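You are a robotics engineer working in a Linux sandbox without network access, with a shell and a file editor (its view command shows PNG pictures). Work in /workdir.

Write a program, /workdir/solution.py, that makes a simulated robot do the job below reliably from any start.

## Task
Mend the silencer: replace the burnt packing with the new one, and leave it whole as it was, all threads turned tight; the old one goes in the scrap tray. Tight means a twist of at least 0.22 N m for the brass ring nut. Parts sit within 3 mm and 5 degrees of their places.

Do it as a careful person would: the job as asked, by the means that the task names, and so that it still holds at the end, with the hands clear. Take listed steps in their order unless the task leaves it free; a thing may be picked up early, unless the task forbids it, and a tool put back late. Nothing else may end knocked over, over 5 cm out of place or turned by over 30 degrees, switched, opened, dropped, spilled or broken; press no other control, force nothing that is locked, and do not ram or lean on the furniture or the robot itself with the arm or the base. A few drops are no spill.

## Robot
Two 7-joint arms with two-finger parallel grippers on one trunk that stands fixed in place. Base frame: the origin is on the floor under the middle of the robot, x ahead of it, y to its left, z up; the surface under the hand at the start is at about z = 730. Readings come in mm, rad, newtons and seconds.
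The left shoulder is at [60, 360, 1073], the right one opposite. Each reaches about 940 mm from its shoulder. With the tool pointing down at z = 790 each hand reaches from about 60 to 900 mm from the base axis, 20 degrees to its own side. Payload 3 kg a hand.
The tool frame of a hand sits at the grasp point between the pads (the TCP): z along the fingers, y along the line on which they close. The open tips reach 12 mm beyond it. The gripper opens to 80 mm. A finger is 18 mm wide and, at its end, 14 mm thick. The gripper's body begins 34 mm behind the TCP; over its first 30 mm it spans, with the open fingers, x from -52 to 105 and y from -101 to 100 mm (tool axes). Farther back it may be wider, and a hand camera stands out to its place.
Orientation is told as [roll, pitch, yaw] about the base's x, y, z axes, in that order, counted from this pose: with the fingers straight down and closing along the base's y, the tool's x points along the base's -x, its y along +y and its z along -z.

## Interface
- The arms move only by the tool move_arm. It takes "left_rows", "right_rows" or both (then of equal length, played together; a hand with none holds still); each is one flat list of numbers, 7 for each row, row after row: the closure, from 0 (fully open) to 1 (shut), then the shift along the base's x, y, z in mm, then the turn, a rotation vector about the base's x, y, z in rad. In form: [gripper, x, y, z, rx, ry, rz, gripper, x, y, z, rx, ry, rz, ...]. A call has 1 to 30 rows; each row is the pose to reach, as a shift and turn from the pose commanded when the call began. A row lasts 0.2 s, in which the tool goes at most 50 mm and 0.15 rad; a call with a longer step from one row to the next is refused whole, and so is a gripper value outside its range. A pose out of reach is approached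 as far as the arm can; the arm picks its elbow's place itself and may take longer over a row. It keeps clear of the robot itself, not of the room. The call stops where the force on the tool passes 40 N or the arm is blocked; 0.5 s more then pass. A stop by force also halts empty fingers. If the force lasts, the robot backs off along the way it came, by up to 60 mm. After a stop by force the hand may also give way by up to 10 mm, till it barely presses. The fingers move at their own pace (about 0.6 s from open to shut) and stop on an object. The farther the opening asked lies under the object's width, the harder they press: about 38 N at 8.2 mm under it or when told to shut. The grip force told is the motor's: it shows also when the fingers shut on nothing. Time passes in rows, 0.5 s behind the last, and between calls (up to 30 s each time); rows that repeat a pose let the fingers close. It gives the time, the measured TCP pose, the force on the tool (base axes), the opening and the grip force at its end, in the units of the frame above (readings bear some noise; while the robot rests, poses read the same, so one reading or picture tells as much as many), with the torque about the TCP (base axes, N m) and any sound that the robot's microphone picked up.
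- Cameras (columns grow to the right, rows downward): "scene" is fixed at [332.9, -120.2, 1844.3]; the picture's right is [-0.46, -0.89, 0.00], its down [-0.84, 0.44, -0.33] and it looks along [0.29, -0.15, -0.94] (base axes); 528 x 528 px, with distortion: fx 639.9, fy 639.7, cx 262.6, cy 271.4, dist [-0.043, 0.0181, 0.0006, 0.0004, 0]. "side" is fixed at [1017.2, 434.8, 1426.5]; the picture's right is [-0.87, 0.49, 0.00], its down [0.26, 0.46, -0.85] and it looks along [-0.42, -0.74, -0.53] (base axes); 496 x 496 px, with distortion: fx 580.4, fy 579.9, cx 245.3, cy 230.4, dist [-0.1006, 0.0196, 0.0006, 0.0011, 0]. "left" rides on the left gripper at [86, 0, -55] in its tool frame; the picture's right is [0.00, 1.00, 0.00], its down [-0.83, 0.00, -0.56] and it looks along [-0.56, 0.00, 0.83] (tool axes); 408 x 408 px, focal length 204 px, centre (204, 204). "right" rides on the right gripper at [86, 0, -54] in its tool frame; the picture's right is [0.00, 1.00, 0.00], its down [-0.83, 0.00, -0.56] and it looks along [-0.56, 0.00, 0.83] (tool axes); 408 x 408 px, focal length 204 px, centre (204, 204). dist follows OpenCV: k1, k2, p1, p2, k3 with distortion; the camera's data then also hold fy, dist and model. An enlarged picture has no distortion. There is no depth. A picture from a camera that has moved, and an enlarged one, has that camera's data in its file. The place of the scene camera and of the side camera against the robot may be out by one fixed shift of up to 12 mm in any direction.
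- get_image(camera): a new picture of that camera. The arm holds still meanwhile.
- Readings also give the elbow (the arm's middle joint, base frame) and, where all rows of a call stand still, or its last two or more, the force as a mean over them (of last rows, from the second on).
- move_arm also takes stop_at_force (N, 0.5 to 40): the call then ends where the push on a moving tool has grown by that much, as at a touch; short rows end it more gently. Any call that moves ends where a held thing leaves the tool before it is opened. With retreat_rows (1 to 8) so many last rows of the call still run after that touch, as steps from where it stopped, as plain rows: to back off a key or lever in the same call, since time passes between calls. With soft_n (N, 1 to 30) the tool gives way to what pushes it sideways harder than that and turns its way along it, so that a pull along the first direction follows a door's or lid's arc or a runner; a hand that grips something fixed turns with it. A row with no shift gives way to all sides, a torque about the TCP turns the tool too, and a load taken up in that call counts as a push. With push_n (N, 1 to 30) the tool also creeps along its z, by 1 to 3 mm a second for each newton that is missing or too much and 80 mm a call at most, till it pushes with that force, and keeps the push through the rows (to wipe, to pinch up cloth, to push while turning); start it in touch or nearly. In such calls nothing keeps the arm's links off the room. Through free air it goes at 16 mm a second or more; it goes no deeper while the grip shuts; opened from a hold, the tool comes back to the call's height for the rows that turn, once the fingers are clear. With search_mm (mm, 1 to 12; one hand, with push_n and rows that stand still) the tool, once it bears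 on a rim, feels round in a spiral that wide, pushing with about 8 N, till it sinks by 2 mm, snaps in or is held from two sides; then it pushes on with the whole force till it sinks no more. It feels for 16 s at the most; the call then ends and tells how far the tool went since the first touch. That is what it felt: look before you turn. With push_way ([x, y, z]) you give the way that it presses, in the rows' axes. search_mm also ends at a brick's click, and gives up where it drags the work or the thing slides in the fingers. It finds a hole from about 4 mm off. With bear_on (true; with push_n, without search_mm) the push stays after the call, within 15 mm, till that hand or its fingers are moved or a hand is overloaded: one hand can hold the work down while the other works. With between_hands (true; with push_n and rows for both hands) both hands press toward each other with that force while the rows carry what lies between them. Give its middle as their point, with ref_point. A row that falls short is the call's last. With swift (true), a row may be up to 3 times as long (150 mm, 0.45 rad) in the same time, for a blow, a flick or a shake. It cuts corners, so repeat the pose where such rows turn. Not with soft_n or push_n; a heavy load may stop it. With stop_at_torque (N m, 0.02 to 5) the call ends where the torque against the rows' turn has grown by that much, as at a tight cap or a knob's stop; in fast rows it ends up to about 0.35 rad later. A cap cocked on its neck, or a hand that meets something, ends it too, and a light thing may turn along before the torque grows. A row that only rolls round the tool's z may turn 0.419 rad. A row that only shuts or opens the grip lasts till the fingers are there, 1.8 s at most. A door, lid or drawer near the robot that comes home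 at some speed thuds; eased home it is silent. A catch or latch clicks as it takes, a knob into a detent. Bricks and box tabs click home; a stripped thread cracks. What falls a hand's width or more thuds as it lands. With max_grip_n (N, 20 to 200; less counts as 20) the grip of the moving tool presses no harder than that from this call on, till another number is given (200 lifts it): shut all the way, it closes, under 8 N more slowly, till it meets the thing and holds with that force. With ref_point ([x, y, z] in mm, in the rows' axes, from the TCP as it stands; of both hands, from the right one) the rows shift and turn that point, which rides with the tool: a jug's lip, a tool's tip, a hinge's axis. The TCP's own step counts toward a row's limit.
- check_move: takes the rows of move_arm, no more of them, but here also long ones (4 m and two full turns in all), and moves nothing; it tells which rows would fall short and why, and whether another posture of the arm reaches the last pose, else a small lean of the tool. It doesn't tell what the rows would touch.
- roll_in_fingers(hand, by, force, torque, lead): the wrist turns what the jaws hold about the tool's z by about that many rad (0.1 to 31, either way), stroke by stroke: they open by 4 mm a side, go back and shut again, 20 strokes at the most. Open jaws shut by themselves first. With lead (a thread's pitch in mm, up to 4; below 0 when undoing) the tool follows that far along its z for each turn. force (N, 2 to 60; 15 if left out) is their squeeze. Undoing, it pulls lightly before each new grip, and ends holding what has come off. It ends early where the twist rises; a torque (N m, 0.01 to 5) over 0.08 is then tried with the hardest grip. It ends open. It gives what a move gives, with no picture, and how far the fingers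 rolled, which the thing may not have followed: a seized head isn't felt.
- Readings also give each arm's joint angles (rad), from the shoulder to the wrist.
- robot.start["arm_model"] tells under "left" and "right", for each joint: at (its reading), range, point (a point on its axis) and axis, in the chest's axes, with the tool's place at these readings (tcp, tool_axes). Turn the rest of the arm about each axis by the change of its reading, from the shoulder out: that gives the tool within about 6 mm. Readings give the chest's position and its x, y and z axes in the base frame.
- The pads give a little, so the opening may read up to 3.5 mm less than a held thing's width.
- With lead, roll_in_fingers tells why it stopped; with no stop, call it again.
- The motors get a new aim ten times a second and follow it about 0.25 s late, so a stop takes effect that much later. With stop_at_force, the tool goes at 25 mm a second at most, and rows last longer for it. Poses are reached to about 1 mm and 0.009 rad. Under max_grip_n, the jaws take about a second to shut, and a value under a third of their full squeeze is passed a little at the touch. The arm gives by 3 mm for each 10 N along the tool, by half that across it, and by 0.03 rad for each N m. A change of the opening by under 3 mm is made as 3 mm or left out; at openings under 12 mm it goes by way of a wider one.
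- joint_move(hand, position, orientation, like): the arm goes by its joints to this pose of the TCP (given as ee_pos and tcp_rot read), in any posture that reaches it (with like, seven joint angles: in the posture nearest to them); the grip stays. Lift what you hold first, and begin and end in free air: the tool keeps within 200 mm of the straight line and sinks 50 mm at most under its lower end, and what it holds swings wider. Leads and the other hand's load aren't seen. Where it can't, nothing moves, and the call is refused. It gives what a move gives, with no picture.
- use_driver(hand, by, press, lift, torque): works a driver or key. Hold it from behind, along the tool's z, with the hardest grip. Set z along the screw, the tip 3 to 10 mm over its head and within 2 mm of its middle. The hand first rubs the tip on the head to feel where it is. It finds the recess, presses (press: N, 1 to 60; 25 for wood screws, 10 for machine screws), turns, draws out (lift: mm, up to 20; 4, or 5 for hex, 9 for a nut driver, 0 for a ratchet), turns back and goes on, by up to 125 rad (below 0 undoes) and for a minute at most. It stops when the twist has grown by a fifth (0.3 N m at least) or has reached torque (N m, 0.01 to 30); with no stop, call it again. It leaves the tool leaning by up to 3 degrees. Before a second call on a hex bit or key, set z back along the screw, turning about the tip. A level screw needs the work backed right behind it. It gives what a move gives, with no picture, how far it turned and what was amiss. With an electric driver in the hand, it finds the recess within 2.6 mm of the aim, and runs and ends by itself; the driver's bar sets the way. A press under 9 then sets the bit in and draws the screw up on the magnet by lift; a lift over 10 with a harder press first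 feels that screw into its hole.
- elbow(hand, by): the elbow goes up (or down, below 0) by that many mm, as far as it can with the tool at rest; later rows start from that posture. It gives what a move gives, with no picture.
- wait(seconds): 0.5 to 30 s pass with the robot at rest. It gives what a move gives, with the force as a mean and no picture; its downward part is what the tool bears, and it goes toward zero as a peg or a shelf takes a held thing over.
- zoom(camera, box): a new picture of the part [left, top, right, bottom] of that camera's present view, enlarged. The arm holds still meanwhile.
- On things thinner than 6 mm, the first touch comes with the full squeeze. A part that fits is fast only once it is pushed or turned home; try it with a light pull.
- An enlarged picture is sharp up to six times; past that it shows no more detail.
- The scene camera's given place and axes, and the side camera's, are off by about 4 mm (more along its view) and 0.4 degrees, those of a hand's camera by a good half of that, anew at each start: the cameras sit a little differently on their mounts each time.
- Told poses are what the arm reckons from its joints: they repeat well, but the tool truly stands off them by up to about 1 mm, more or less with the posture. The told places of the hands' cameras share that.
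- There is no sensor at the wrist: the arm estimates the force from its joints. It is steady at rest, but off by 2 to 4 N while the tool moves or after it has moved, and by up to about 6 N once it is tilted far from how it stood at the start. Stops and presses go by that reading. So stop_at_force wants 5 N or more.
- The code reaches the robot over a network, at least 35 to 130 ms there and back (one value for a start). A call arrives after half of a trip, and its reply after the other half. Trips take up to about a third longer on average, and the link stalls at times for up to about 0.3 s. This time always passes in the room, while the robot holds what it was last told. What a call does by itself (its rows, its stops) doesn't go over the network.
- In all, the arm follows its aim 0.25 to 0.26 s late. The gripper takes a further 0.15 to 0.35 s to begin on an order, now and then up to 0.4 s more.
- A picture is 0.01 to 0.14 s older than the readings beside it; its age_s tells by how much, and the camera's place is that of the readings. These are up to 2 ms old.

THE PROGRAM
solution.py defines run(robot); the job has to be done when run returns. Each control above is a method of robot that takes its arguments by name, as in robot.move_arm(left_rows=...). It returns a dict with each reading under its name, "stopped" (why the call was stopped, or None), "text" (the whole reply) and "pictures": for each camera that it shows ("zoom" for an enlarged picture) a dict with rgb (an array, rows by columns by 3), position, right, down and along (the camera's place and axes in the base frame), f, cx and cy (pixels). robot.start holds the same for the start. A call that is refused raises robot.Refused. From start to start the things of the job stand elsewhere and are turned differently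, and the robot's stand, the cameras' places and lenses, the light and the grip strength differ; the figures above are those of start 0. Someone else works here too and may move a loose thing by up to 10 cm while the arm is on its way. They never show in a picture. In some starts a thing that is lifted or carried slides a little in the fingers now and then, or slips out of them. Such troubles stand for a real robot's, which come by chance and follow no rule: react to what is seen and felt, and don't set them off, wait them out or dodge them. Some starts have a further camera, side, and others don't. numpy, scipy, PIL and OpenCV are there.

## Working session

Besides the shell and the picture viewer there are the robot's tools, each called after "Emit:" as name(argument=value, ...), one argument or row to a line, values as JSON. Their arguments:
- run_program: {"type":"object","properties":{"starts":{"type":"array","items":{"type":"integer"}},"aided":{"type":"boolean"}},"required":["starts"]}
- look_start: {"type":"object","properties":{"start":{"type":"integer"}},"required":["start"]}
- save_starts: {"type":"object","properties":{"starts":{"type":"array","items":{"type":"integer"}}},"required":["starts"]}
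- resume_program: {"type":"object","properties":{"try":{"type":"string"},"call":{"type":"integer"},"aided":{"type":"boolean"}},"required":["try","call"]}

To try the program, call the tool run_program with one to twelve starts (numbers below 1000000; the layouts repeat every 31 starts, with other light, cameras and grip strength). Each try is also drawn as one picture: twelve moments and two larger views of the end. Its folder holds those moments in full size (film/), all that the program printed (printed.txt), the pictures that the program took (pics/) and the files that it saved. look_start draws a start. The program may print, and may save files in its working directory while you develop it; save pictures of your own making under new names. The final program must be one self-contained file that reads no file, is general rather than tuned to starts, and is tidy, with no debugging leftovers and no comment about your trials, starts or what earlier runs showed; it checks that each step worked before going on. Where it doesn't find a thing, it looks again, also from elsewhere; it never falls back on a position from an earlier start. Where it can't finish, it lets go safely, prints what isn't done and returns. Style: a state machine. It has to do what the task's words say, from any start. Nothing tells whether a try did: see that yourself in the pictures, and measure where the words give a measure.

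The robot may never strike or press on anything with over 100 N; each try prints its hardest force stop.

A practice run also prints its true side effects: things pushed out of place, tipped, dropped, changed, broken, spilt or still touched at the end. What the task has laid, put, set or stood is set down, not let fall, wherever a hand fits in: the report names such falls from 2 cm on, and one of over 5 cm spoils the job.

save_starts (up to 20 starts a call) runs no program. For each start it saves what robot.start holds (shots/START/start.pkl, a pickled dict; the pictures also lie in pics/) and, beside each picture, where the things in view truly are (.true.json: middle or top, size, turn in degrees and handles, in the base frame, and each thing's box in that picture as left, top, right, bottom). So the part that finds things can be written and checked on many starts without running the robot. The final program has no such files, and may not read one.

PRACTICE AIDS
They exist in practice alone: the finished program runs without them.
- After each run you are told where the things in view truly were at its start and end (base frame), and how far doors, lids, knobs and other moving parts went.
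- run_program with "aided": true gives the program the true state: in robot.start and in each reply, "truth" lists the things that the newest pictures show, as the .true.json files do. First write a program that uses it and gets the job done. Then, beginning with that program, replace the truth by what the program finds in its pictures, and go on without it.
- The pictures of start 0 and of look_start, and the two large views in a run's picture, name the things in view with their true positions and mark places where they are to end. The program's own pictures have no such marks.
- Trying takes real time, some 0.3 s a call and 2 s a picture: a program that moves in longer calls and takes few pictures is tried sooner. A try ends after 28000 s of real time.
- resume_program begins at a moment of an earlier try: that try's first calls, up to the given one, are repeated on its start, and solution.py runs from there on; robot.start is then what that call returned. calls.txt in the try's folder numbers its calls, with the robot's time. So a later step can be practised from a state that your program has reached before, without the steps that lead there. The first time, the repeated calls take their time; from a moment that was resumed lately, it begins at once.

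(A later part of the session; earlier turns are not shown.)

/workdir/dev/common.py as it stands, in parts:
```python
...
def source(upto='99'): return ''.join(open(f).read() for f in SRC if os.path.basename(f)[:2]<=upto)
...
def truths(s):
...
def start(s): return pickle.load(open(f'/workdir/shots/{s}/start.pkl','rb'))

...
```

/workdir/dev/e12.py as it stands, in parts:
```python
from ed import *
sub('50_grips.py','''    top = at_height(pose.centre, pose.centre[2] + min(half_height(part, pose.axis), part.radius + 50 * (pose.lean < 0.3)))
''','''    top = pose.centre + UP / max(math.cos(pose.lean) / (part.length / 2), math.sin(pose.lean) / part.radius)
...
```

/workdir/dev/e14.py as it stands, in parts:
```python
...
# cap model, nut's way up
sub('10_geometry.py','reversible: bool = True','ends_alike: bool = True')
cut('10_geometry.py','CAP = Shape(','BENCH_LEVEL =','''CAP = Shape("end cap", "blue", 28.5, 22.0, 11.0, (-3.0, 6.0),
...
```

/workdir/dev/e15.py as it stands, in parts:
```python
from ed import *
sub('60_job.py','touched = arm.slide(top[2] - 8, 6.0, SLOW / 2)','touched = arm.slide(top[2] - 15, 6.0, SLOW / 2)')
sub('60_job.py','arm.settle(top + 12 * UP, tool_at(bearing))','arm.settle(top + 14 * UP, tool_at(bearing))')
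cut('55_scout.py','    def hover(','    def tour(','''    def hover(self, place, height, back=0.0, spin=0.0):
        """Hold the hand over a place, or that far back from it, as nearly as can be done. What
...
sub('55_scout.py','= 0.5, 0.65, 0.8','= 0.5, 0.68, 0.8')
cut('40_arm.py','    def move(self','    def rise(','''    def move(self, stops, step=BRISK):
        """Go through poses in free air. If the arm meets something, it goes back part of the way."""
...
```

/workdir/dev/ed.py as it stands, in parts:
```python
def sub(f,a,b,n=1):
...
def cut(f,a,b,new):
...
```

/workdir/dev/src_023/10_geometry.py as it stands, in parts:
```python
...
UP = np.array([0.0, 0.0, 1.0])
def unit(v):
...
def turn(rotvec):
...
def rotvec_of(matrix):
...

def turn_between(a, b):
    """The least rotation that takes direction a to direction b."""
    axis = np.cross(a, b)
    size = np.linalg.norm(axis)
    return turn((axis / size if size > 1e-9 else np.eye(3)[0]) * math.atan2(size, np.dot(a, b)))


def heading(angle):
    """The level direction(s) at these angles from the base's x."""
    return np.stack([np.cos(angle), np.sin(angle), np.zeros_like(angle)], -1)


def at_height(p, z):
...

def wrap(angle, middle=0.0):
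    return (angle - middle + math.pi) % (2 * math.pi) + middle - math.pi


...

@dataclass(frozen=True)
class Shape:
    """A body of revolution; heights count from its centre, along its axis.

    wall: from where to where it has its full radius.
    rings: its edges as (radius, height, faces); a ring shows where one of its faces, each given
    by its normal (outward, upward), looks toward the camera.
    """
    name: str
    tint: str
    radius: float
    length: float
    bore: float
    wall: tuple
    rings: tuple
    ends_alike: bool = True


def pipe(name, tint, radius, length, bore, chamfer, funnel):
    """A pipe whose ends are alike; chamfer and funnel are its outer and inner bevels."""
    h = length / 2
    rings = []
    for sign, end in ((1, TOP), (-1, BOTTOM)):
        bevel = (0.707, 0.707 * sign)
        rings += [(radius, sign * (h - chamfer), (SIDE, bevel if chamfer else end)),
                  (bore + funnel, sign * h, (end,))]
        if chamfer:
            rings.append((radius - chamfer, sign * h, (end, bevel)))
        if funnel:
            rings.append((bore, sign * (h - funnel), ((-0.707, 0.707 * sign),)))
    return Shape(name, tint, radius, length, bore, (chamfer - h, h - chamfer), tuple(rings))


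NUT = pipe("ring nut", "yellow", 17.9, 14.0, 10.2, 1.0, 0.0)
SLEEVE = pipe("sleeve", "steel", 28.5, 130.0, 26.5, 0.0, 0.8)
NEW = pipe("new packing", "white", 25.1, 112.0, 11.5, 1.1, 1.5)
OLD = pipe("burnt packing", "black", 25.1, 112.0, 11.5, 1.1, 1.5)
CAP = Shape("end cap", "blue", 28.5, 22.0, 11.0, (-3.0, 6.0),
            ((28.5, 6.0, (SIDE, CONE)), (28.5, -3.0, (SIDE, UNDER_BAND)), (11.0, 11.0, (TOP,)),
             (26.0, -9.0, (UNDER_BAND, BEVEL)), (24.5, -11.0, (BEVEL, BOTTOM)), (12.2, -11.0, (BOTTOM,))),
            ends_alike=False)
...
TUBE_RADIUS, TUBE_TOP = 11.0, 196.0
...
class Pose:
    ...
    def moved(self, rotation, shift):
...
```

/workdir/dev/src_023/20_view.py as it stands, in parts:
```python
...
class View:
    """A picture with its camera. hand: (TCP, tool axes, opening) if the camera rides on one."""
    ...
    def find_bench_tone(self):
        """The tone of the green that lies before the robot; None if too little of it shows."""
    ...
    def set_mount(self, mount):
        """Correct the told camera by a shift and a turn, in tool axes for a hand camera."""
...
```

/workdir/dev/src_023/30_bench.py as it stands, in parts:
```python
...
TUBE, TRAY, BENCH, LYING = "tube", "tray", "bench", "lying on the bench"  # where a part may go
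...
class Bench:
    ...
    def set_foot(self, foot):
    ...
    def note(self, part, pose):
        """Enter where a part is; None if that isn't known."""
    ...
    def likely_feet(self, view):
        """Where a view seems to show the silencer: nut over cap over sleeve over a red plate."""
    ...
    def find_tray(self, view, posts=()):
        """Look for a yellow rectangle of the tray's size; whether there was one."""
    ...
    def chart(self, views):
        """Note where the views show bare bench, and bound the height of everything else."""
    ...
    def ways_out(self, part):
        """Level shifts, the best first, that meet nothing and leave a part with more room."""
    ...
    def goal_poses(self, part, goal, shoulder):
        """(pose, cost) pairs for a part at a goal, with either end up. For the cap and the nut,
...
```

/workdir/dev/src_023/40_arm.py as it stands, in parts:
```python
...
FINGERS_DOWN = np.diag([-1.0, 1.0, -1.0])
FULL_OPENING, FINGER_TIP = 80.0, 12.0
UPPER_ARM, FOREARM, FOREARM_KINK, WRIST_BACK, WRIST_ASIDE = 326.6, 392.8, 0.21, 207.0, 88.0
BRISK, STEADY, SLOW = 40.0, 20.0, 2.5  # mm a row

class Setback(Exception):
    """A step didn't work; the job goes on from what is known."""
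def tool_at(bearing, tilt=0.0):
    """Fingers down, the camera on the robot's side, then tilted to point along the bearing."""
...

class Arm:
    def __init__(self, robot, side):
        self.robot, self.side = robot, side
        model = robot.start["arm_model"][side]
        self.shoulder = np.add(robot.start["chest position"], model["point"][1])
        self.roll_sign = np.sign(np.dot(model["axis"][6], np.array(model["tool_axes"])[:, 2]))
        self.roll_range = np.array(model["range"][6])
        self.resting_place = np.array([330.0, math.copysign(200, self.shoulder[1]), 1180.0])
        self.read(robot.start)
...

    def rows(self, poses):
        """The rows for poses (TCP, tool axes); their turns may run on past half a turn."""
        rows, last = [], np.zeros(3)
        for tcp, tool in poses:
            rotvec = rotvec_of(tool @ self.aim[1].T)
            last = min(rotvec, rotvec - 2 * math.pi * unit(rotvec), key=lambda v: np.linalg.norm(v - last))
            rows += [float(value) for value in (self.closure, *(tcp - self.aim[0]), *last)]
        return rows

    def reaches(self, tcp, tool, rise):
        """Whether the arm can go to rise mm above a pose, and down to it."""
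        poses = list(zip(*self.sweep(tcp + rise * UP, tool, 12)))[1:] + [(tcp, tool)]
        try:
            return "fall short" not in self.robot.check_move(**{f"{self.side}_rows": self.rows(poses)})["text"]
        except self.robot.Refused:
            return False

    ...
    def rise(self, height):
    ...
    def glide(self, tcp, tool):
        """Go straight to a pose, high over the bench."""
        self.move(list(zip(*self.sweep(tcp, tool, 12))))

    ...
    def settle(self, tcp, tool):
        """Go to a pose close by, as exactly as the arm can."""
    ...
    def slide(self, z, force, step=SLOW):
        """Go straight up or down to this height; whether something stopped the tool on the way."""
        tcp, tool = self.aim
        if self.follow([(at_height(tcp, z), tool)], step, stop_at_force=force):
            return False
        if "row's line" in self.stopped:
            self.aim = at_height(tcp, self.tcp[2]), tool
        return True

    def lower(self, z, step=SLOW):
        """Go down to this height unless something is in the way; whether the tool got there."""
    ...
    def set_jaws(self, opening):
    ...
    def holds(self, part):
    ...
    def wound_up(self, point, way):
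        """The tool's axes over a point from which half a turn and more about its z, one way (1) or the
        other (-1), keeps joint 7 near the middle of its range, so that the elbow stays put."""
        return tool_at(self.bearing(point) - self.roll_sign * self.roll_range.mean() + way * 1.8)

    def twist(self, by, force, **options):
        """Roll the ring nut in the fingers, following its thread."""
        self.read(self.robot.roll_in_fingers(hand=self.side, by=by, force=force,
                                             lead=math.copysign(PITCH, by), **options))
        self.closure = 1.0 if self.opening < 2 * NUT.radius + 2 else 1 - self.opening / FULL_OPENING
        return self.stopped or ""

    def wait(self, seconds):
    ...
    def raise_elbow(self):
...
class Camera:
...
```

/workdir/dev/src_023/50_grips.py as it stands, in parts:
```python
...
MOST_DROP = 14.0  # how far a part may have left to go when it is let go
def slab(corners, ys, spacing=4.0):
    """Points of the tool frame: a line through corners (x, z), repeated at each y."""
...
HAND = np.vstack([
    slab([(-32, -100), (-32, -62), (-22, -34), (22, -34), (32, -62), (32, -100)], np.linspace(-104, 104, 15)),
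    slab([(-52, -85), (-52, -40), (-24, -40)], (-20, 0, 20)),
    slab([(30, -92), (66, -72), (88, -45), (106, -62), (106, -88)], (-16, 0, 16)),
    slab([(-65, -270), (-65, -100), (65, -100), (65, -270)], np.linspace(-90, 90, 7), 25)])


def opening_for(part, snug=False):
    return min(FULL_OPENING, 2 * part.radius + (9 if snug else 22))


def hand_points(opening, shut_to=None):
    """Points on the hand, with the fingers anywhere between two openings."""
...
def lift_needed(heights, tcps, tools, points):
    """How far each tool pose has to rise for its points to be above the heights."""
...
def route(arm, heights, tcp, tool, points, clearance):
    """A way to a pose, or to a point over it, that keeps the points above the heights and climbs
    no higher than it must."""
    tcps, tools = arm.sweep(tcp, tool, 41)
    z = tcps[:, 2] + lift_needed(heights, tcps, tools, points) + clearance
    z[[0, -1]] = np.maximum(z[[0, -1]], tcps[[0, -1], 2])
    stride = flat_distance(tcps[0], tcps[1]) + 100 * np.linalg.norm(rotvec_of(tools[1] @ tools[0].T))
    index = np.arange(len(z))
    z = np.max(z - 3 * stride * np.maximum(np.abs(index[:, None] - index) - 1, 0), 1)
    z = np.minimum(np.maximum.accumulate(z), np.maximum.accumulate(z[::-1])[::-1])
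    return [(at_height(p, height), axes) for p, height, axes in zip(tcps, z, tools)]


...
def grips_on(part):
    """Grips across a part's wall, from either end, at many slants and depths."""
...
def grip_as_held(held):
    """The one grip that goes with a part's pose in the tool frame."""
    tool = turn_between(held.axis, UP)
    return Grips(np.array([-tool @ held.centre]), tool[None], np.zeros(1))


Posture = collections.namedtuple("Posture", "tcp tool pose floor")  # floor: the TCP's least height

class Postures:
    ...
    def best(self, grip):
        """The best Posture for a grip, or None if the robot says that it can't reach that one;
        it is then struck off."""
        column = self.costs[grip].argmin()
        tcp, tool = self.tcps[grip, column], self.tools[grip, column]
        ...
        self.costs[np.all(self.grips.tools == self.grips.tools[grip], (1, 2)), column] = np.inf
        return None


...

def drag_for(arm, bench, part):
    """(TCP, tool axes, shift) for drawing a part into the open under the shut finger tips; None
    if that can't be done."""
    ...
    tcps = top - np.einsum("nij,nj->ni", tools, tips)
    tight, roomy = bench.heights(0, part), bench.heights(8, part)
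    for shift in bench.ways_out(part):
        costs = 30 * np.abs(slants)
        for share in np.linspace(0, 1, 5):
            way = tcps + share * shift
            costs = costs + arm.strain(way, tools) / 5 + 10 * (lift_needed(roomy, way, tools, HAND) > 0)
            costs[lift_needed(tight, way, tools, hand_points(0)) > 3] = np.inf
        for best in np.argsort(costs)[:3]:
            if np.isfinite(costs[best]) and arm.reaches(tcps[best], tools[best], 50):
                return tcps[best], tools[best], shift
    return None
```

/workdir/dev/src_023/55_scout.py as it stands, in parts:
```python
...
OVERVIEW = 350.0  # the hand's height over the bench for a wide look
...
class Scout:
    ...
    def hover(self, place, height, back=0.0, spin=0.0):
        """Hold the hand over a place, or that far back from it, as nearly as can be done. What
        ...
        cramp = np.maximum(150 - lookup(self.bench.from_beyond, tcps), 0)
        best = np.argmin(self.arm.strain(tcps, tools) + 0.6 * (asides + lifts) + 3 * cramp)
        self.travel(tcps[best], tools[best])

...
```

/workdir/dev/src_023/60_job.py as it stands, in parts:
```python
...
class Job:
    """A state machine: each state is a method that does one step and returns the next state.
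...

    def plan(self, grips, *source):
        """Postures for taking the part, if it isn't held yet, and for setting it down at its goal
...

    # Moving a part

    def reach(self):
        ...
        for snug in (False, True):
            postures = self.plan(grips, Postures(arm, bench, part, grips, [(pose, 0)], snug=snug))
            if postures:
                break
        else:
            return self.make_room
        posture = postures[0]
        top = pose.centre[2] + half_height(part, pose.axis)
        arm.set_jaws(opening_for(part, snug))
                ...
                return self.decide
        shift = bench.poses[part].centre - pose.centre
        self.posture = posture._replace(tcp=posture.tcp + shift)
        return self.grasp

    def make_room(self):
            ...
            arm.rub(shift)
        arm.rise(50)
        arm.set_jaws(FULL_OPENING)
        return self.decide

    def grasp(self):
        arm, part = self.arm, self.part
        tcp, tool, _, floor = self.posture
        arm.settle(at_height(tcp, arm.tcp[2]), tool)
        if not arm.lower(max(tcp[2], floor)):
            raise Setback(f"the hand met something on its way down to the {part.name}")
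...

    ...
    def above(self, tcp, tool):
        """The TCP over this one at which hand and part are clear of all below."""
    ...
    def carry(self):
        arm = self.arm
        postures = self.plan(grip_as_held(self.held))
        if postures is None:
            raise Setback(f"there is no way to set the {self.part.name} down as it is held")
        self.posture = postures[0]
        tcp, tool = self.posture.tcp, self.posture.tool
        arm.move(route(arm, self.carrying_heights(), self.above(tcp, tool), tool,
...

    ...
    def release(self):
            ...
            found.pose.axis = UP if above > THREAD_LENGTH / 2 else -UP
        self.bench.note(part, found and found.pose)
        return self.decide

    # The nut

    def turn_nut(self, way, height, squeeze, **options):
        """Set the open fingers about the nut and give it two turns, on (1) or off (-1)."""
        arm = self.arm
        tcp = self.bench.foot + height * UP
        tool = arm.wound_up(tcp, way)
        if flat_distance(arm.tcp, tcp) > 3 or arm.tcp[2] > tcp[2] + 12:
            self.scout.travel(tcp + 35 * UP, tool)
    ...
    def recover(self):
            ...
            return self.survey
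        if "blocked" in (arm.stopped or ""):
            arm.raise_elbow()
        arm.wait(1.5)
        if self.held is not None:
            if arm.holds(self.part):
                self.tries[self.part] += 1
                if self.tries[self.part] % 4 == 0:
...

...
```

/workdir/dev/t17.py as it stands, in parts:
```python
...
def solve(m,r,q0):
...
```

```bash
cd /workdir/dev; cat > p1.py <<'E'
from ed import *
g='10_geometry.py'; a='40_arm.py'; r='50_grips.py'; s='55_scout.py'; j='60_job.py'
cut(g,'def turn_between(a, b):','def heading(angle):','''def rotvec_between(a, b):
    """The least turn that takes direction a to direction b."""
    axis = np.cross(a, b)
    size = np.linalg.norm(axis, axis=-1, keepdims=True)
    return np.where(size > 1e-9, unit(axis), (1, 0, 0)) * np.arctan2(size, np.sum(a * b, -1, keepdims=True))


def turn_between(a, b):
    return turn(rotvec_between(a, b))


''')
cut(g,'\n\ndef wrap(angle','\n\n# -----','')
cut(a,'UPPER_ARM, FOREARM','BRISK, STEADY','''ELBOW_ROOM = 80.0  # how far outside of its shoulder the elbow may go; no camera shows what is there
TOO_MUCH = 1000.0  # the strain of a move that can't be made
SWEEP, DESCENT = 41, 4  # poses on the way to a point over a goal, and on the way down from there
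''')
cut(a,'class Arm:','    def rows(self, poses):','''def sweeps(tcp, tool, tcps, tools):
    """Straight ways from one tool pose to N others, as SWEEP times 2 N poses: they turn the short
    way round, and the long way. Where both ends have the same side up, so has all between them."""
    pivots = np.where((tools[:, 2] @ tool[2] > 0.9)[:, None], tool[2], UP)
    tips = rotvec_between(pivots @ tool.T, np.einsum("nij,nj->ni", tools, pivots))
    twists = np.sum(rotvec_of((turn(tips) @ tool).transpose(0, 2, 1) @ tools) * pivots, 1, keepdims=True)
    twists = np.vstack([twists * pivots, (twists - np.copysign(2 * math.pi, twists)) * pivots])
    tcps, tips = np.tile(tcps, (2, 1)), np.tile(tips, (2, 1))
    return [(tcp + share * (tcps - tcp), turn(share * tips) @ tool @ turn(share * twists))
            for share in np.linspace(0, 1, SWEEP)]


class Chain:
    """A model of an arm's links, for N postures at a time."""

    def __init__(self, model, chest, tcp, tool):
        self.zero, self.range = np.array(model["at"]), np.array(model["range"])
        self.points, self.axes = np.add(chest, model["point"]), unit(model["axis"])
        self.tcp, self.tool = tcp, tool

    def place(self, joints):
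        """A point on each joint's axis, these axes, the TCP and the tool's axes."""
        rotation, shift = np.tile(np.eye(3), (len(joints), 1, 1)), 0.0
        points, axes = [], []
        for point, axis, angles in zip(self.points, self.axes, (joints - self.zero).T):
            points.append(rotation @ point + shift)
            axes.append(rotation @ axis)
            rotation = rotation @ turn(np.outer(angles, axis))
            shift = points[-1] - rotation @ point
        return np.stack(points, 1), np.stack(axes, 1), rotation @ self.tcp + shift, rotation @ self.tool

    def follow(self, joints, poses):
        """Joint angles, points, axes and the TCP at each pose. Like the robot, the model gets from
        one pose to the next by the least motion of its joints."""
        points, axes, tcp, tool = self.place(joints)
        for tcps, tools in poses:
            error = np.hstack([(tcps - tcp) / 1000, np.cross(tool, tools, axis=1).sum(2) / 2])
            motion = np.dstack([np.cross(axes, tcp[:, None] - points) / 1000, axes])
            gram = motion.transpose(0, 2, 1) @ motion + 1e-4 * np.eye(6)
            joints = joints + (motion @ np.linalg.solve(gram, error[..., None]))[..., 0]
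            points, axes, tcp, tool = self.place(joints)
            yield joints, points, axes, tcp


@dataclass
class Rehearsal:
    """N moves as the arm would make them: how awkward each is, and pose by pose, the joints, the
    tool and the forearm. A forearm's frame lies at the wrist, with x toward the elbow."""
    strain: np.ndarray
    joints: np.ndarray
    tcps: np.ndarray
    tools: np.ndarray
    wrists: np.ndarray
    forearms: np.ndarray


class Arm:
    def __init__(self, robot, side):
        self.robot, self.side = robot, side
        self.read(robot.start)
        self.chain = Chain(robot.start["arm_model"][side], robot.start["chest position"], self.tcp, self.tool)
        self.shoulder = self.chain.points[1]
        self.outward = math.copysign(1, self.shoulder[1])
        self.resting_place = np.array([330.0, 200 * self.outward, 1180.0])
        self.closure = 1 - min(self.opening / FULL_OPENING, 1.0)
        self.camera = Camera(robot, side, self)

    def read(self, reply, aim=None):
        """Take the readings. aim: the commanded pose, where that isn't the measured one."""
        self.tcp = np.array(reply[f"{self.side}_ee_pos"], float)
        self.tool = Rotation.from_euler("xyz", reply[f"{self.side}_tcp_rot"]).as_matrix() @ FINGERS_DOWN
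        self.opening = reply[f"{self.side}_width"]
        self.joints = np.array(reply[f"{self.side}_joint angles"], float)
        self.stopped = reply["stopped"] or ""
        self.aim = (self.tcp, self.tool) if aim is None or self.stopped else aim

    def bearing(self, point):
        return math.atan2(point[1] - self.shoulder[1], point[0] - self.shoulder[0])

    def elbow_aside(self):
        """How far the elbow is from the upright plane through shoulder and wrist."""
        elbow, wrist = self.chain.place(self.joints[None])[0][0, [3, 5]] - self.shoulder
        return abs(elbow @ unit(np.cross(UP, wrist)))

    def rehearse(self, tcps, tools, rises=0.0, start=None):
        """Try in the model to go straight to rises mm over N poses and down to them, each turning
        the better way round. start: (joints, TCP, tool axes), if not those of now."""
        joints, *here = start or (self.joints, self.tcp, self.tool)
        rises = np.outer(rises, UP)
        poses = sweeps(*here, tcps + rises, tools)
        poses += [(np.tile(tcps + share * rises, (2, 1)), poses[-1][1])
                  for share in np.linspace(1, 0, DESCENT)]
        joints = np.tile(joints, (2 * len(tcps), 1))
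        joints, points, axes, reached = map(np.array, zip(*self.chain.follow(joints, poses)))
        tcps, tools = map(np.array, zip(*poses))
        elbows, wrists = points[:, :, 3] - self.shoulder, points[:, :, 5] - self.shoulder
        spare = np.minimum(joints - self.chain.range[:, 0], self.chain.range[:, 1] - joints).min(-1)
        strain = np.abs(np.diff(joints, axis=0)).sum((0, 2)) + 3 * np.abs(joints[-1, :, 6])
        for value, easy, most, weight in ((np.linalg.norm(wrists, axis=-1), 650, 708, 0.5),
                                          (self.outward * elbows[..., 1], 40, ELBOW_ROOM, 0.5),
                                          (-spare, -0.7, -0.1, 20),
                                          (np.linalg.norm(reached - tcps, axis=-1), 5, 20, 0.5)):
            at_end, on_way = value[-DESCENT:].max(0), value.max(0) - np.maximum(value[0] - most, 0)
            strain += weight * (np.maximum(at_end - easy, 0) + np.maximum(on_way - most, 0))
            strain += TOO_MUCH * ((at_end > most) | (on_way > most + 2 / weight))
        x = axes[:, :, 4] * np.sign(np.sum(axes[:, :, 4] * (elbows - wrists), -1, keepdims=True))
        forearms = np.stack([x, axes[:, :, 5], np.cross(x, axes[:, :, 5])], -1)
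        short, long = np.arange(len(strain)).reshape(2, -1)
        better = np.where(strain[short] <= strain[long], short, long)
        return Rehearsal(strain[better], *(a[:, better] for a in (joints, tcps, tools, points[:, :, 5], forearms)))

    def sweep(self, tcp, tool):
        """TCPs, tool axes, wrists and forearms on the straight way to a pose."""
        move = self.rehearse(tcp[None], tool[None])
        return [a[:SWEEP, 0] for a in (move.tcps, move.tools, move.wrists, move.forearms)]

''')
sub(a,'''poses = list(zip(*self.sweep(tcp + rise * UP, tool, 12)))[1:] + [(tcp, tool)]''','''poses = list(zip(*self.sweep(tcp + rise * UP, tool)[:2]))[4::4] + [(tcp, tool)]''')
sub(a,'"""Whether the arm can go to rise mm above a pose, and down to it."""','"""Whether the robot agrees that the arm can go to rise mm over a pose, and down to it."""')
sub(a,"self.move(list(zip(*self.sweep(tcp, tool, 12))))","self.move(list(zip(*self.sweep(tcp, tool)[:2])))")
sub(a,'''        if "row's line" in self.stopped:''','''        if "something outside" in self.stopped:
            trouble = self.stopped
            self.follow([(tcp, tool)], STEADY / 2)
            raise Setback(f"the arm was stopped: {trouble}")
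        if "row's line" in self.stopped:''')
sub(a,'''        return tool_at(self.bearing(point) - self.roll_sign * self.roll_range.mean() + way * 1.8)''','''        middle = self.chain.range[6].mean() * np.sign(self.chain.axes[6] @ self.chain.tool[:, 2])
        return tool_at(self.bearing(point) - middle + way * 1.8)''')
sub(a,'''        return self.stopped or ""\n''','''        return self.stopped\n''')

sub(r,'''def opening_for(''','''FOREARM = slab([(200, 55), (0, 55), (-40, 40), (-55, 0), (200, 0), (-55, 0), (-40, -40), (0, -55), (200, -55)],
               np.linspace(-125, 125, 9), 30)


def opening_for(''')
sub(r,"np.linspace(-90, 90, 7), 25)])\n\n\nFOREARM","np.linspace(-90, 90, 7), 25)])\nFOREARM")
sub(r,'''that keeps the points above the heights and climbs
    no higher than it must."""
    tcps, tools = arm.sweep(tcp, tool, 41)
    z = tcps[:, 2] + lift_needed(heights, tcps, tools, points) + clearance
''','''that keeps the points and the forearm above the
    heights and climbs no higher than it must."""
    tcps, tools, wrists, forearms = arm.sweep(tcp, tool)
    z = tcps[:, 2] + np.maximum(lift_needed(heights, tcps, tools, points) + clearance,
                                lift_needed(heights, wrists, forearms, FOREARM))
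''')
sub(r,'''    tool = turn_between(held.axis, UP)
''','''    tool = turn_between(held.axis, UP)
    tool = turn(math.atan2(tool[0, 1], tool[1, 1]) * UP) @ tool
''')
cut(r,'Posture = collections','def drag_for','''@dataclass
class Posture:
    """A way for the hand to stand on a part that has this pose."""
    cost: float
    grip: int
    pose: Pose
    tcp: np.ndarray
    tool: np.ndarray
    floor: float  # the TCP's least height
    rise: float  # from how far above the hand comes down
    above: tuple  # (joints, TCP, tool axes) up there


class Postures:
    """For each grip (rows), the ways in which the hand fits on a part that has one of some poses.

    places: (pose, cost) pairs. With drop, the hand may stop that far above a pose. With snug, the
    fingers open less and may come closer to other things.
    """

    def __init__(self, arm, bench, part, grips, places, drop=0.0, snug=False):
        self.arm, self.poses, rises = arm, [], []
        self.heights = bench.heights(15, part)
        points = hand_points(opening_for(part, snug), 2 * part.radius)
        columns, maps = [], {}
        for pose, cost in places:
            on_tube = bench.on_tube(pose)
            if on_tube not in maps:
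                maps[on_tube] = [bench.heights(margin, part, 2.0 if on_tube else None)
                                 for margin in ((2, 6) if snug else (5, 15))]
            first = arm.bearing(pose.centre) if pose.lean < 0.3 else math.atan2(*pose.axis[1::-1])
            spins = turn_between(UP, pose.axis) @ turn(np.outer(first + np.arange(24) * math.pi / 12, UP))
            tools = spins @ grips.tools[:, None]
            tcps = pose.centre + np.einsum("sij,gj->gsi", spins, grips.tcps)
            costs = cost + 40 * np.abs(tools[..., 2, 1])
            costs[(tools[..., 2, 2] > 0.1) | (np.abs(tools[..., 2, 1]) > 0.33)] = np.inf
            open_ = np.isfinite(costs)
            tight, roomy = (lift_needed(heights, tcps[open_], tools[open_], points) + 0.9
                            for heights in maps[on_tube])
            floors = tcps[..., 2].copy()
            floors[open_] += tight
            tight = np.maximum(tight, 0)
            costs[open_] += np.where(tight > drop, np.inf,
                                     tight * (1 if on_tube else 20) + 25 * (roomy > tight + 0.5))
            tcps[open_] += tight[:, None] * UP
            columns.append((tcps, tools, floors, costs))
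            off_tube = bench.level + TUBE_TOP + 20 + part.length / 2 - pose.centre[2]
            self.poses += [pose] * len(spins)
            rises += [max(50.0, off_tube * on_tube)] * len(spins)
        self.rises = np.array(rises)
        self.tcps, self.tools, self.floors, self.costs = (np.concatenate(c, 1) for c in zip(*columns))

    def rehearsed(self, grips, start=None):
        """The Postures that the whole arm can take, the best first. grips: rows to try, for all
        columns or for each."""
        entries = np.broadcast_arrays(grips, np.arange(len(self.poses)))
        grips, columns = (a[np.isfinite(self.costs[tuple(entries)])] for a in entries)
        if not len(grips):
            return []
        tcps, tools, rises = self.tcps[grips, columns], self.tools[grips, columns], self.rises[columns]
        moves = self.arm.rehearse(tcps, tools, rises, start)
        lifts = lift_needed(self.heights, moves.wrists[-1], moves.forearms[-1], FOREARM)
        costs = self.costs[grips, columns] + moves.strain + 0.5 * np.maximum(lifts + 25, 0)
        return [Posture(costs[i], grips[i], self.poses[columns[i]], tcps[i], tools[i],
                        self.floors[grips[i], columns[i]], rises[i],
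                        tuple(a[-DESCENT, i] for a in (moves.joints, moves.tcps, moves.tools)))
                for i in np.argsort(costs) if moves.strain[i] < TOO_MUCH and lifts[i] < 0]


def ways_to_take(grips, source, target):
    """Postures of the source from which the arm can go on to one of the target, the best first."""
    least = grips.costs + target.costs.min(1)
    costs = source.costs + least[:, None]
    kinds = np.unique(grips.tools, axis=0, return_inverse=True)[1].ravel()
    best_depths = [np.where((kinds == kind)[:, None], costs, np.inf).argmin(0) for kind in np.unique(kinds)]
    takes = source.rehearsed(np.unique(best_depths, axis=0))
    found = []
    for take in sorted(takes, key=lambda take: take.cost + least[take.grip])[:80]:
        if take.cost + least[take.grip] >= min((cost for cost, _ in found), default=math.inf):
            break
        found += [(grips.costs[take.grip] + take.cost + put.cost, take)
                  for put in target.rehearsed(take.grip, take.above)[:1]]
    return [take for _, take in sorted(found, key=lambda pair: pair[0])]


''')
cut(r,'    tight, roomy = bench.heights(0, part), bench.heights(8, part)','    return None','''    tight, roomy = bench.heights(0, part), bench.heights(8, part)
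    for shift in bench.ways_out(part):
        costs = 30 * np.abs(slants)
        for share in (0, 1):
            moves = arm.rehearse(tcps + share * shift, tools, 50.0)
            costs += moves.strain / 2
            costs += TOO_MUCH * (lift_needed(roomy, moves.wrists[-1], moves.forearms[-1], FOREARM) > 0)
        for share in np.linspace(0, 1, 5):
            way = tcps + share * shift
            costs += 10 * (lift_needed(roomy, way, tools, HAND) > 0)
            costs += TOO_MUCH * (lift_needed(tight, way, tools, hand_points(0)) > 3)
        for best in np.argsort(costs)[:3]:
            if costs[best] < TOO_MUCH / 2 and arm.reaches(tcps[best], tools[best], 50):
                return tcps[best], tools[best], shift
''')
sub(s,"self.arm.strain(tcps, tools) +","self.arm.rehearse(tcps, tools).strain +")

cut(j,'    def plan(self, grips, *source):','    # Moving a part','''    def plan(self, grips, source=None):
        """The posture for taking the part or, if it is held, for setting it down, such that it
        gets to its goal or else onto the bench; None if there is none."""
        for goal in dict.fromkeys((self.goal, BENCH, LYING)):
            places = self.bench.goal_poses(self.part, goal, self.arm.shoulder)
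            if not places:
                continue
            target = Postures(self.arm, self.bench, self.part, grips, places, MOST_DROP)
            for posture in (ways_to_take(grips, source, target) if source else target.rehearsed(0))[:8]:
                if self.arm.reaches(posture.tcp, posture.tool, posture.rise):
                    self.goal = goal
                    return posture
        return None

''')
sub(j,'''            postures = self.plan(grips, Postures(arm, bench, part, grips, [(pose, 0)], snug=snug))
            if postures:
                break
        else:
            return self.make_room
        posture = postures[0]
''','''            posture = self.plan(grips, Postures(arm, bench, part, grips, [(pose, 0)], snug=snug))
            if posture is not None:
                break
        else:
            return self.make_room
''')
sub(j,'''        shift = bench.poses[part].centre - pose.centre
        self.posture = posture._replace(tcp=posture.tcp + shift)
''','''        posture.tcp = posture.tcp + bench.poses[part].centre - pose.centre
        self.posture = posture
''')
sub(j,'''        tcp, tool, _, floor = self.posture
        arm.settle(at_height(tcp, arm.tcp[2]), tool)
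        if not arm.lower(max(tcp[2], floor)):''','''        arm.settle(at_height(self.posture.tcp, arm.tcp[2]), self.posture.tool)
        if not arm.lower(max(self.posture.tcp[2], self.posture.floor)):''')
sub(j,'''        postures = self.plan(grip_as_held(self.held))
        if postures is None:
            raise Setback(f"there is no way to set the {self.part.name} down as it is held")
        self.posture = postures[0]
''','''        self.posture = self.plan(grip_as_held(self.held))
        if self.posture is None:
            raise Setback(f"there is no way to set the {self.part.name} down as it is held")
''')
sub(j,'''        self.bench.note(part, found and found.pose)
        return self.decide

    # The nut''','''        self.bench.note(part, found and found.pose)
        return self.straighten

    def straighten(self):
        """A slanted hand swings the elbow aside, and it doesn't come back up by itself."""
        if self.arm.elbow_aside() > 35:
            self.scout.hover(self.arm.tcp, OVERVIEW - 80)
            self.arm.raise_elbow()
        return self.decide

    # The nut''')
sub(j,'''        if "blocked" in (arm.stopped or ""):
            arm.raise_elbow()
        arm.wait(1.5)
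        if self.held is not None:
            if arm.holds(self.part):
''','''        arm.wait(1.5)
        if self.held is not None:
            if arm.holds(self.part):
''')
sub(j,'''        arm.rise(50)
        arm.set_jaws(FULL_OPENING)
        return self.decide

    def give_up''','''        arm.rise(50)
        arm.set_jaws(FULL_OPENING)
        return self.straighten

    def give_up''')
E
python3 p1.py; grep -n "wrap(\|\.strain(\|\.posture(\|roll_sign\|roll_range" src/*.py
cat > t18.py <<'E'
from common import *
class Fake:
    class Refused(Exception): pass
    def __init__(s,d): s.start=d
    def check_move(s,**k): return {'text':''}
def setup(s):
    d=start(s); T=truths(s); v=View(d['pictures']['scene']); v.bench_tone=v.find_bench_tone()
    b=Bench(); c=at_height(T['brass ring nut']['centre'],730); v.set_mount(np.append(c-b.likely_feet(v)[0],[0,0,0])); b.set_foot(c)
    b.find_tray(v); vs=[v]
    for k in('side','left','right'):
        if k not in d['pictures']: continue
        w=View(d['pictures'][k]); t=w.find_bench_tone()
        if t is not None: w.bench_tone=t; vs.append(w)
    b.chart(vs)
    b.note(NEW,Pose(np.array(T['new packing']['centre']))); b.chart([])
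    arm=Arm(Fake(d),'left' if c[1]>0 else 'right'); neutral(arm,c+270*UP)
    job=Job.__new__(Job); job.arm,job.bench=arm,b
    return job
def neutral(arm,p):
    bear=arm.bearing(p); tool=tool_at(bear); q=np.array([[bear*arm.chain.axes[0][2],0.5,0,1.5,0,1.0,0]])
    q=list(arm.chain.follow(q,[(p[None],tool[None])]*30))[-1][0][0]
    arm.joints,arm.tcp,arm.tool=q,p,tool
def go(arm,p): arm.joints,arm.tcp,arm.tool=p.above
def desc(arm,p):
    z=p.tool[:,2]; q=p.above[0]; e=arm.chain.place(q[None])[0][0,3]
    return 'c%3.0f z%.0f tilt%.2f%s dir%4.1f el%4.0f q567 %s'%(p.cost,p.tcp[2],math.acos(np.clip(-z[2],-1,1)),'^' if p.tool[2,0]>0.01 else ' ',math.atan2(z[1],z[0]) if z[2]>-.999 else 0,e[1],q[4:].round(1))
def move(job,part,goal,noise=0.0,rng=np.random.default_rng(0)):
    arm,b=job.arm,job.bench; job.part,job.goal=part,goal; G=grips_on(part); pose=b.poses[part]
    for snug in(False,True):
        take=job.plan(G,Postures(arm,b,part,G,[(pose,0)],snug=snug))
        if take: break
    else: return 'NO TAKE',None
    t=desc(arm,take); held=pose.moved(take.tool.T,-take.tool.T@take.tcp); go(arm,take); b.note(part,None)
    held=Pose(held.centre+noise*rng.normal(size=3),unit(held.axis+0.012*noise*rng.normal(size=3)))
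    put=job.plan(grip_as_held(held))
    if not put: return t+' NO PUT',None
    go(arm,put); b.note(part,put.pose); t+=' -> '+desc(arm,put)+' '+job.goal+' up%+.0f'%put.pose.axis[2]+' aside %.0f'%arm.elbow_aside()
    if arm.elbow_aside()>35: neutral(arm,at_height(arm.tcp,1000))
    return t,put
if __name__=='__main__':
  for s in map(int,sys.argv[1:]):
    job=setup(s); b=job.bench; t0=time.time(); print('start',s,b.foot.round(),b.poses[NEW].centre.round(),b.tray.centre.round())
    for part,goal in((NUT,BENCH),(CAP,BENCH),(SLEEVE,BENCH),(OLD,TRAY),(NEW,TUBE),(SLEEVE,TUBE),(CAP,TUBE),(NUT,TUBE)):
        t0=time.time(); t,put=move(job,part,goal); print('  ',part.name[:8].ljust(8),t,'%.1fs'%(time.time()-t0))
        if not put: break
E
python3 t18.py 25 0 9
```

```text
start 25 [ 760. -255.  730.] [ 850. -122.  786.] [ 624. -153.  730.]
   ring nut c  0 z924 tilt0.00  dir 0.0 el-324 q567 [0.  1.1 0. ] -> c 18 z743 tilt0.00  dir 0.0 el-364 q567 [ 0.1  0.6 -0. ] bench up+1 aside 8 12.9s
   end cap  c  2 z910 tilt0.00  dir 0.0 el-324 q567 [0.  1.1 0. ] -> c 22 z751 tilt0.00  dir 0.0 el-337 q567 [ 0.   0.5 -0. ] bench up+1 aside 2 11.7s
   sleeve   c  4 z893 tilt0.00  dir 0.0 el-326 q567 [0.  1.3 0. ] -> c 26 z856 tilt0.00  dir 0.0 el-391 q567 [ 0.1  0.9 -0.1] bench up+1 aside 14 15.7s
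   burnt pa c  7 z875 tilt0.95^ dir 1.2 el-369 q567 [1.1 1.  1.2] -> c  4 z834 tilt0.95^ dir 1.4 el-345 q567 [1.4 0.8 0.8] tray up+1 aside 22 11.7s
   new pack c  7 z835 tilt0.70  dir 0.0 el-190 q567 [0.5 0.2 0. ] -> c 18 z892 tilt0.70  dir-0.6 el-143 q567 [0.4 0.6 0.7] tube up+1 aside 162 4.6s
   sleeve   c  1 z852 tilt0.00  dir 0.0 el-391 q567 [ 0.1  0.9 -0.1] -> c  8 z893 tilt0.00  dir 0.0 el-326 q567 [-0.   1.3  0. ] tube up+1 aside 0 4.5s
   end cap  c  2 z743 tilt0.00  dir 0.0 el-337 q567 [ 0.   0.5 -0. ] -> c 10 z910 tilt0.00  dir 0.0 el-324 q567 [-0.   1.1  0. ] tube up+1 aside 0 3.9s
   ring nut c  2 z743 tilt0.00  dir 0.0 el-364 q567 [ 0.1  0.6 -0. ] -> c  2 z930 tilt0.00  dir 0.0 el-324 q567 [-0.   1.1  0. ] tube up+1 aside 0 5.5s
start 0 [ 760. -255.  730.] [ 776. -177.  786.] [ 603. -135.  730.]
   ring nut c  0 z924 tilt0.00  dir 0.0 el-324 q567 [ 0.   1.1 -0. ] -> c 18 z743 tilt0.00  dir 0.0 el-364 q567 [ 0.1  0.6 -0. ] bench up+1 aside 8 14.5s
   end cap  c  2 z910 tilt0.00  dir 0.0 el-324 q567 [ 0.   1.1 -0. ] -> c 22 z751 tilt0.00  dir 0.0 el-338 q567 [ 0.   0.5 -0. ] bench up+1 aside 2 10.0s
   sleeve   c  4 z893 tilt0.00  dir 0.0 el-327 q567 [ 0.   1.3 -0. ] -> c 35 z856 tilt0.00  dir 0.0 el-398 q567 [ 0.1  0.9 -0.1] bench up+1 aside 15 11.1s
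   burnt pa c  7 z875 tilt0.95^ dir 1.2 el-369 q567 [1.1 1.  1.2] -> c  4 z834 tilt0.95^ dir 1.7 el-345 q567 [1.1 1.  0.8] tray up+1 aside 22 8.8s
   new pack c  7 z834 tilt0.00  dir 0.0 el-295 q567 [-0.   1.  -0.5] -> c 16 z893 tilt0.00  dir 0.0 el-319 q567 [ 0.   1.3 -0. ] tube up+1 aside 7 3.4s
   sleeve   c  2 z852 tilt0.00  dir 0.0 el-389 q567 [ 0.2  0.9 -0.1] -> c  8 z893 tilt0.00  dir 0.0 el-319 q567 [ 0.   1.3 -0. ] tube up+1 aside 7 4.2s
   end cap  c  3 z743 tilt0.00  dir 0.0 el-327 q567 [ 0.1  0.5 -0.1] -> c 10 z910 tilt0.00  dir 0.0 el-316 q567 [ 0.1  1.1 -0. ] tube up+1 aside 8 3.3s
   ring nut c  2 z743 tilt0.00  dir 0.0 el-353 q567 [ 0.1  0.6 -0.1] -> c  2 z930 tilt0.00  dir 0.0 el-316 q567 [ 0.   1.1 -0. ] tube up+1 aside 8 4.6s
start 9 [824. 251. 730.] [880. 170. 786.] [663. 207. 730.]
   ring nut c  1 z926 tilt0.20  dir-0.1 el 323 q567 [-0.   0.9 -0. ] -> c 19 z745 tilt0.20  dir-0.4 el 264 q567 [-0.1  0.5  0. ] bench up+1 aside 7 13.1s
   end cap  c  1 z912 tilt0.20  dir-0.1 el 322 q567 [-0.   0.9 -0. ] -> c 23 z753 tilt0.20  dir 0.5 el 325 q567 [0.1 0.4 0.5] bench up+1 aside 31 8.8s
   sleeve   c  6 z892 tilt0.70  dir-0.1 el 333 q567 [-0.   0.3  0. ] -> c 56 z855 tilt0.70  dir-0.4 el 248 q567 [-0.1  0.1  0.1] bench up+1 aside 4 13.5s
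   burnt pa c  8 z875 tilt0.95^ dir 0.9 el 257 q567 [-0.9  0.9 -1.4] -> c  4 z834 tilt0.95^ dir 1.1 el 219 q567 [-1.   0.9 -0.9] tray up+1 aside 42 9.8s
   new pack c 42 z835 tilt0.70^ dir 0.8 el 255 q567 [-0.8  1.  -1.6] -> c 18 z892 tilt0.70^ dir 0.9 el 295 q567 [-0.8  1.  -1.6] tube up+1 aside 2 3.9s
   sleeve   c  6 z854 tilt0.50  dir-0.4 el 249 q567 [-0.1  0.4  0.1] -> c  5 z894 tilt0.50  dir-0.1 el 330 q567 [-0.   0.6  0. ] tube up+1 aside 1 4.7s
   end cap  c  3 z745 tilt0.20  dir 0.5 el 326 q567 [0.1 0.4 0.5] -> c 10 z912 tilt0.20  dir-0.1 el 324 q567 [-0.   0.9  0. ] tube up+1 aside 1 3.9s
   ring nut c 11 z746 tilt0.35  dir 0.9 el 186 q567 [-0.1  0.7  1.5] -> c  4 z933 tilt0.35  dir-0.1 el 330 q567 [-0.   0.7  0. ] tube up+1 aside 4 4.8s
```

```bash
cd /workdir; ls; ls dev dev/src; wc -l dev/src/*; cat dev/build.sh; cat dev/t18.py
```

```text
dev
pics
runs
shots
solution.py
start0
dev:
build.sh
c_drop.py
c_flip.py
common.py
e1.py
e10.py
e11.py
e12.py
e13.py
e14.py
e15.py
e2.py
e3.py
e4.py
e5.py
e6.py
e7.py
e8.py
e9.py
ed.py
harness.py
lg.sh
m1.png
m2.png
m3.png
mont.py
ov.py
p1.py
plain_023.py
src
src_018
src_019
src_023
summ.py
t.png
t1.py
t10.py
t11.py
t12.py
t13.py
t14.py
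t15.py
t16.py
t17.py
t18.py
t2.py
t3.py
t4.py
t5.py
t6.py
t7.py
t8.py
t9.py
tile.py
xlib.py

dev/src:
10_geometry.py
20_view.py
30_bench.py
40_arm.py
50_grips.py
55_scout.py
60_job.py
  217 dev/src/10_geometry.py
  272 dev/src/20_view.py
  297 dev/src/30_bench.py
  299 dev/src/40_arm.py
  214 dev/src/50_grips.py
  112 dev/src/55_scout.py
  469 dev/src/60_job.py
 1880 total
#!/bin/bash
# build.sh         -> final program;  build.sh dev [config.py] -> with the harness
cd /workdir; cat dev/src/*.py > solution.py
if [ "$1" = dev ]; then cat dev/harness.py >> solution.py; [ -n "$2" ] && cat dev/$2 >> solution.py; fi
python3 -m py_compile solution.py && wc -l solution.py; rm -rf __pycache__
from common import *
class Fake:
    class Refused(Exception): pass
    def __init__(s,d): s.start=d
    def check_move(s,**k): return {'text':''}
def setup(s):
    d=start(s); T=truths(s); v=View(d['pictures']['scene']); v.bench_tone=v.find_bench_tone()
    b=Bench(); c=at_height(T['brass ring nut']['centre'],730); v.set_mount(np.append(c-b.likely_feet(v)[0],[0,0,0])); b.set_foot(c)
    b.find_tray(v); vs=[v]
    for k in('side','left','right'):
        if k not in d['pictures']: continue
        w=View(d['pictures'][k]); t=w.find_bench_tone()
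        if t is not None: w.bench_tone=t; vs.append(w)
    b.chart(vs)
    b.note(NEW,Pose(np.array(T['new packing']['centre']))); b.chart([])
    arm=Arm(Fake(d),'left' if c[1]>0 else 'right'); neutral(arm,c+270*UP)
    job=Job.__new__(Job); job.arm,job.bench=arm,b
    return job
def neutral(arm,p):
    bear=arm.bearing(p); tool=tool_at(bear); q=np.array([[bear*arm.chain.axes[0][2],0.5,0,1.5,0,1.0,0]])
    q=list(arm.chain.follow(q,[(p[None],tool[None])]*30))[-1][0][0]
    arm.joints,arm.tcp,arm.tool=q,p,tool
def go(arm,p): arm.joints,arm.tcp,arm.tool=p.above
def desc(arm,p):
    z=p.tool[:,2]; q=p.above[0]; e=arm.chain.place(q[None])[0][0,3]
    return 'c%3.0f z%.0f tilt%.2f%s dir%4.1f el%4.0f q567 %s'%(p.cost,p.tcp[2],math.acos(np.clip(-z[2],-1,1)),'^' if p.tool[2,0]>0.01 else ' ',math.atan2(z[1],z[0]) if z[2]>-.999 else 0,e[1],q[4:].round(1))
def move(job,part,goal,noise=0.0,rng=np.random.default_rng(0)):
    arm,b=job.arm,job.bench; job.part,job.goal=part,goal; G=grips_on(part); pose=b.poses[part]
    for snug in(False,True):
        take=job.plan(G,Postures(arm,b,part,G,[(pose,0)],snug=snug))
        if take: break
    else: return 'NO TAKE',None
    t=desc(arm,take); held=pose.moved(take.tool.T,-take.tool.T@take.tcp); go(arm,take); b.note(part,None)
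    held=Pose(held.centre+noise*rng.normal(size=3),unit(held.axis+0.012*noise*rng.normal(size=3)))
    put=job.plan(grip_as_held(held))
    if not put: return t+' NO PUT',None
    go(arm,put); b.note(part,put.pose); t+=' -> '+desc(arm,put)+' '+job.goal+' up%+.0f'%put.pose.axis[2]+' aside %.0f'%arm.elbow_aside()
    if arm.elbow_aside()>35: neutral(arm,at_height(arm.tcp,1000))
    return t,put
if __name__=='__main__':
  for s in map(int,sys.argv[1:]):
    job=setup(s); b=job.bench; t0=time.time(); print('start',s,b.foot.round(),b.poses[NEW].centre.round(),b.tray.centre.round())
    for part,goal in((NUT,BENCH),(CAP,BENCH),(SLEEVE,BENCH),(OLD,TRAY),(NEW,TUBE),(SLEEVE,TUBE),(CAP,TUBE),(NUT,TUBE)):
        t0=time.time(); t,put=move(job,part,goal); print('  ',part.name[:8].ljust(8),t,'%.1fs'%(time.time()-t0))
        if not put: break
```

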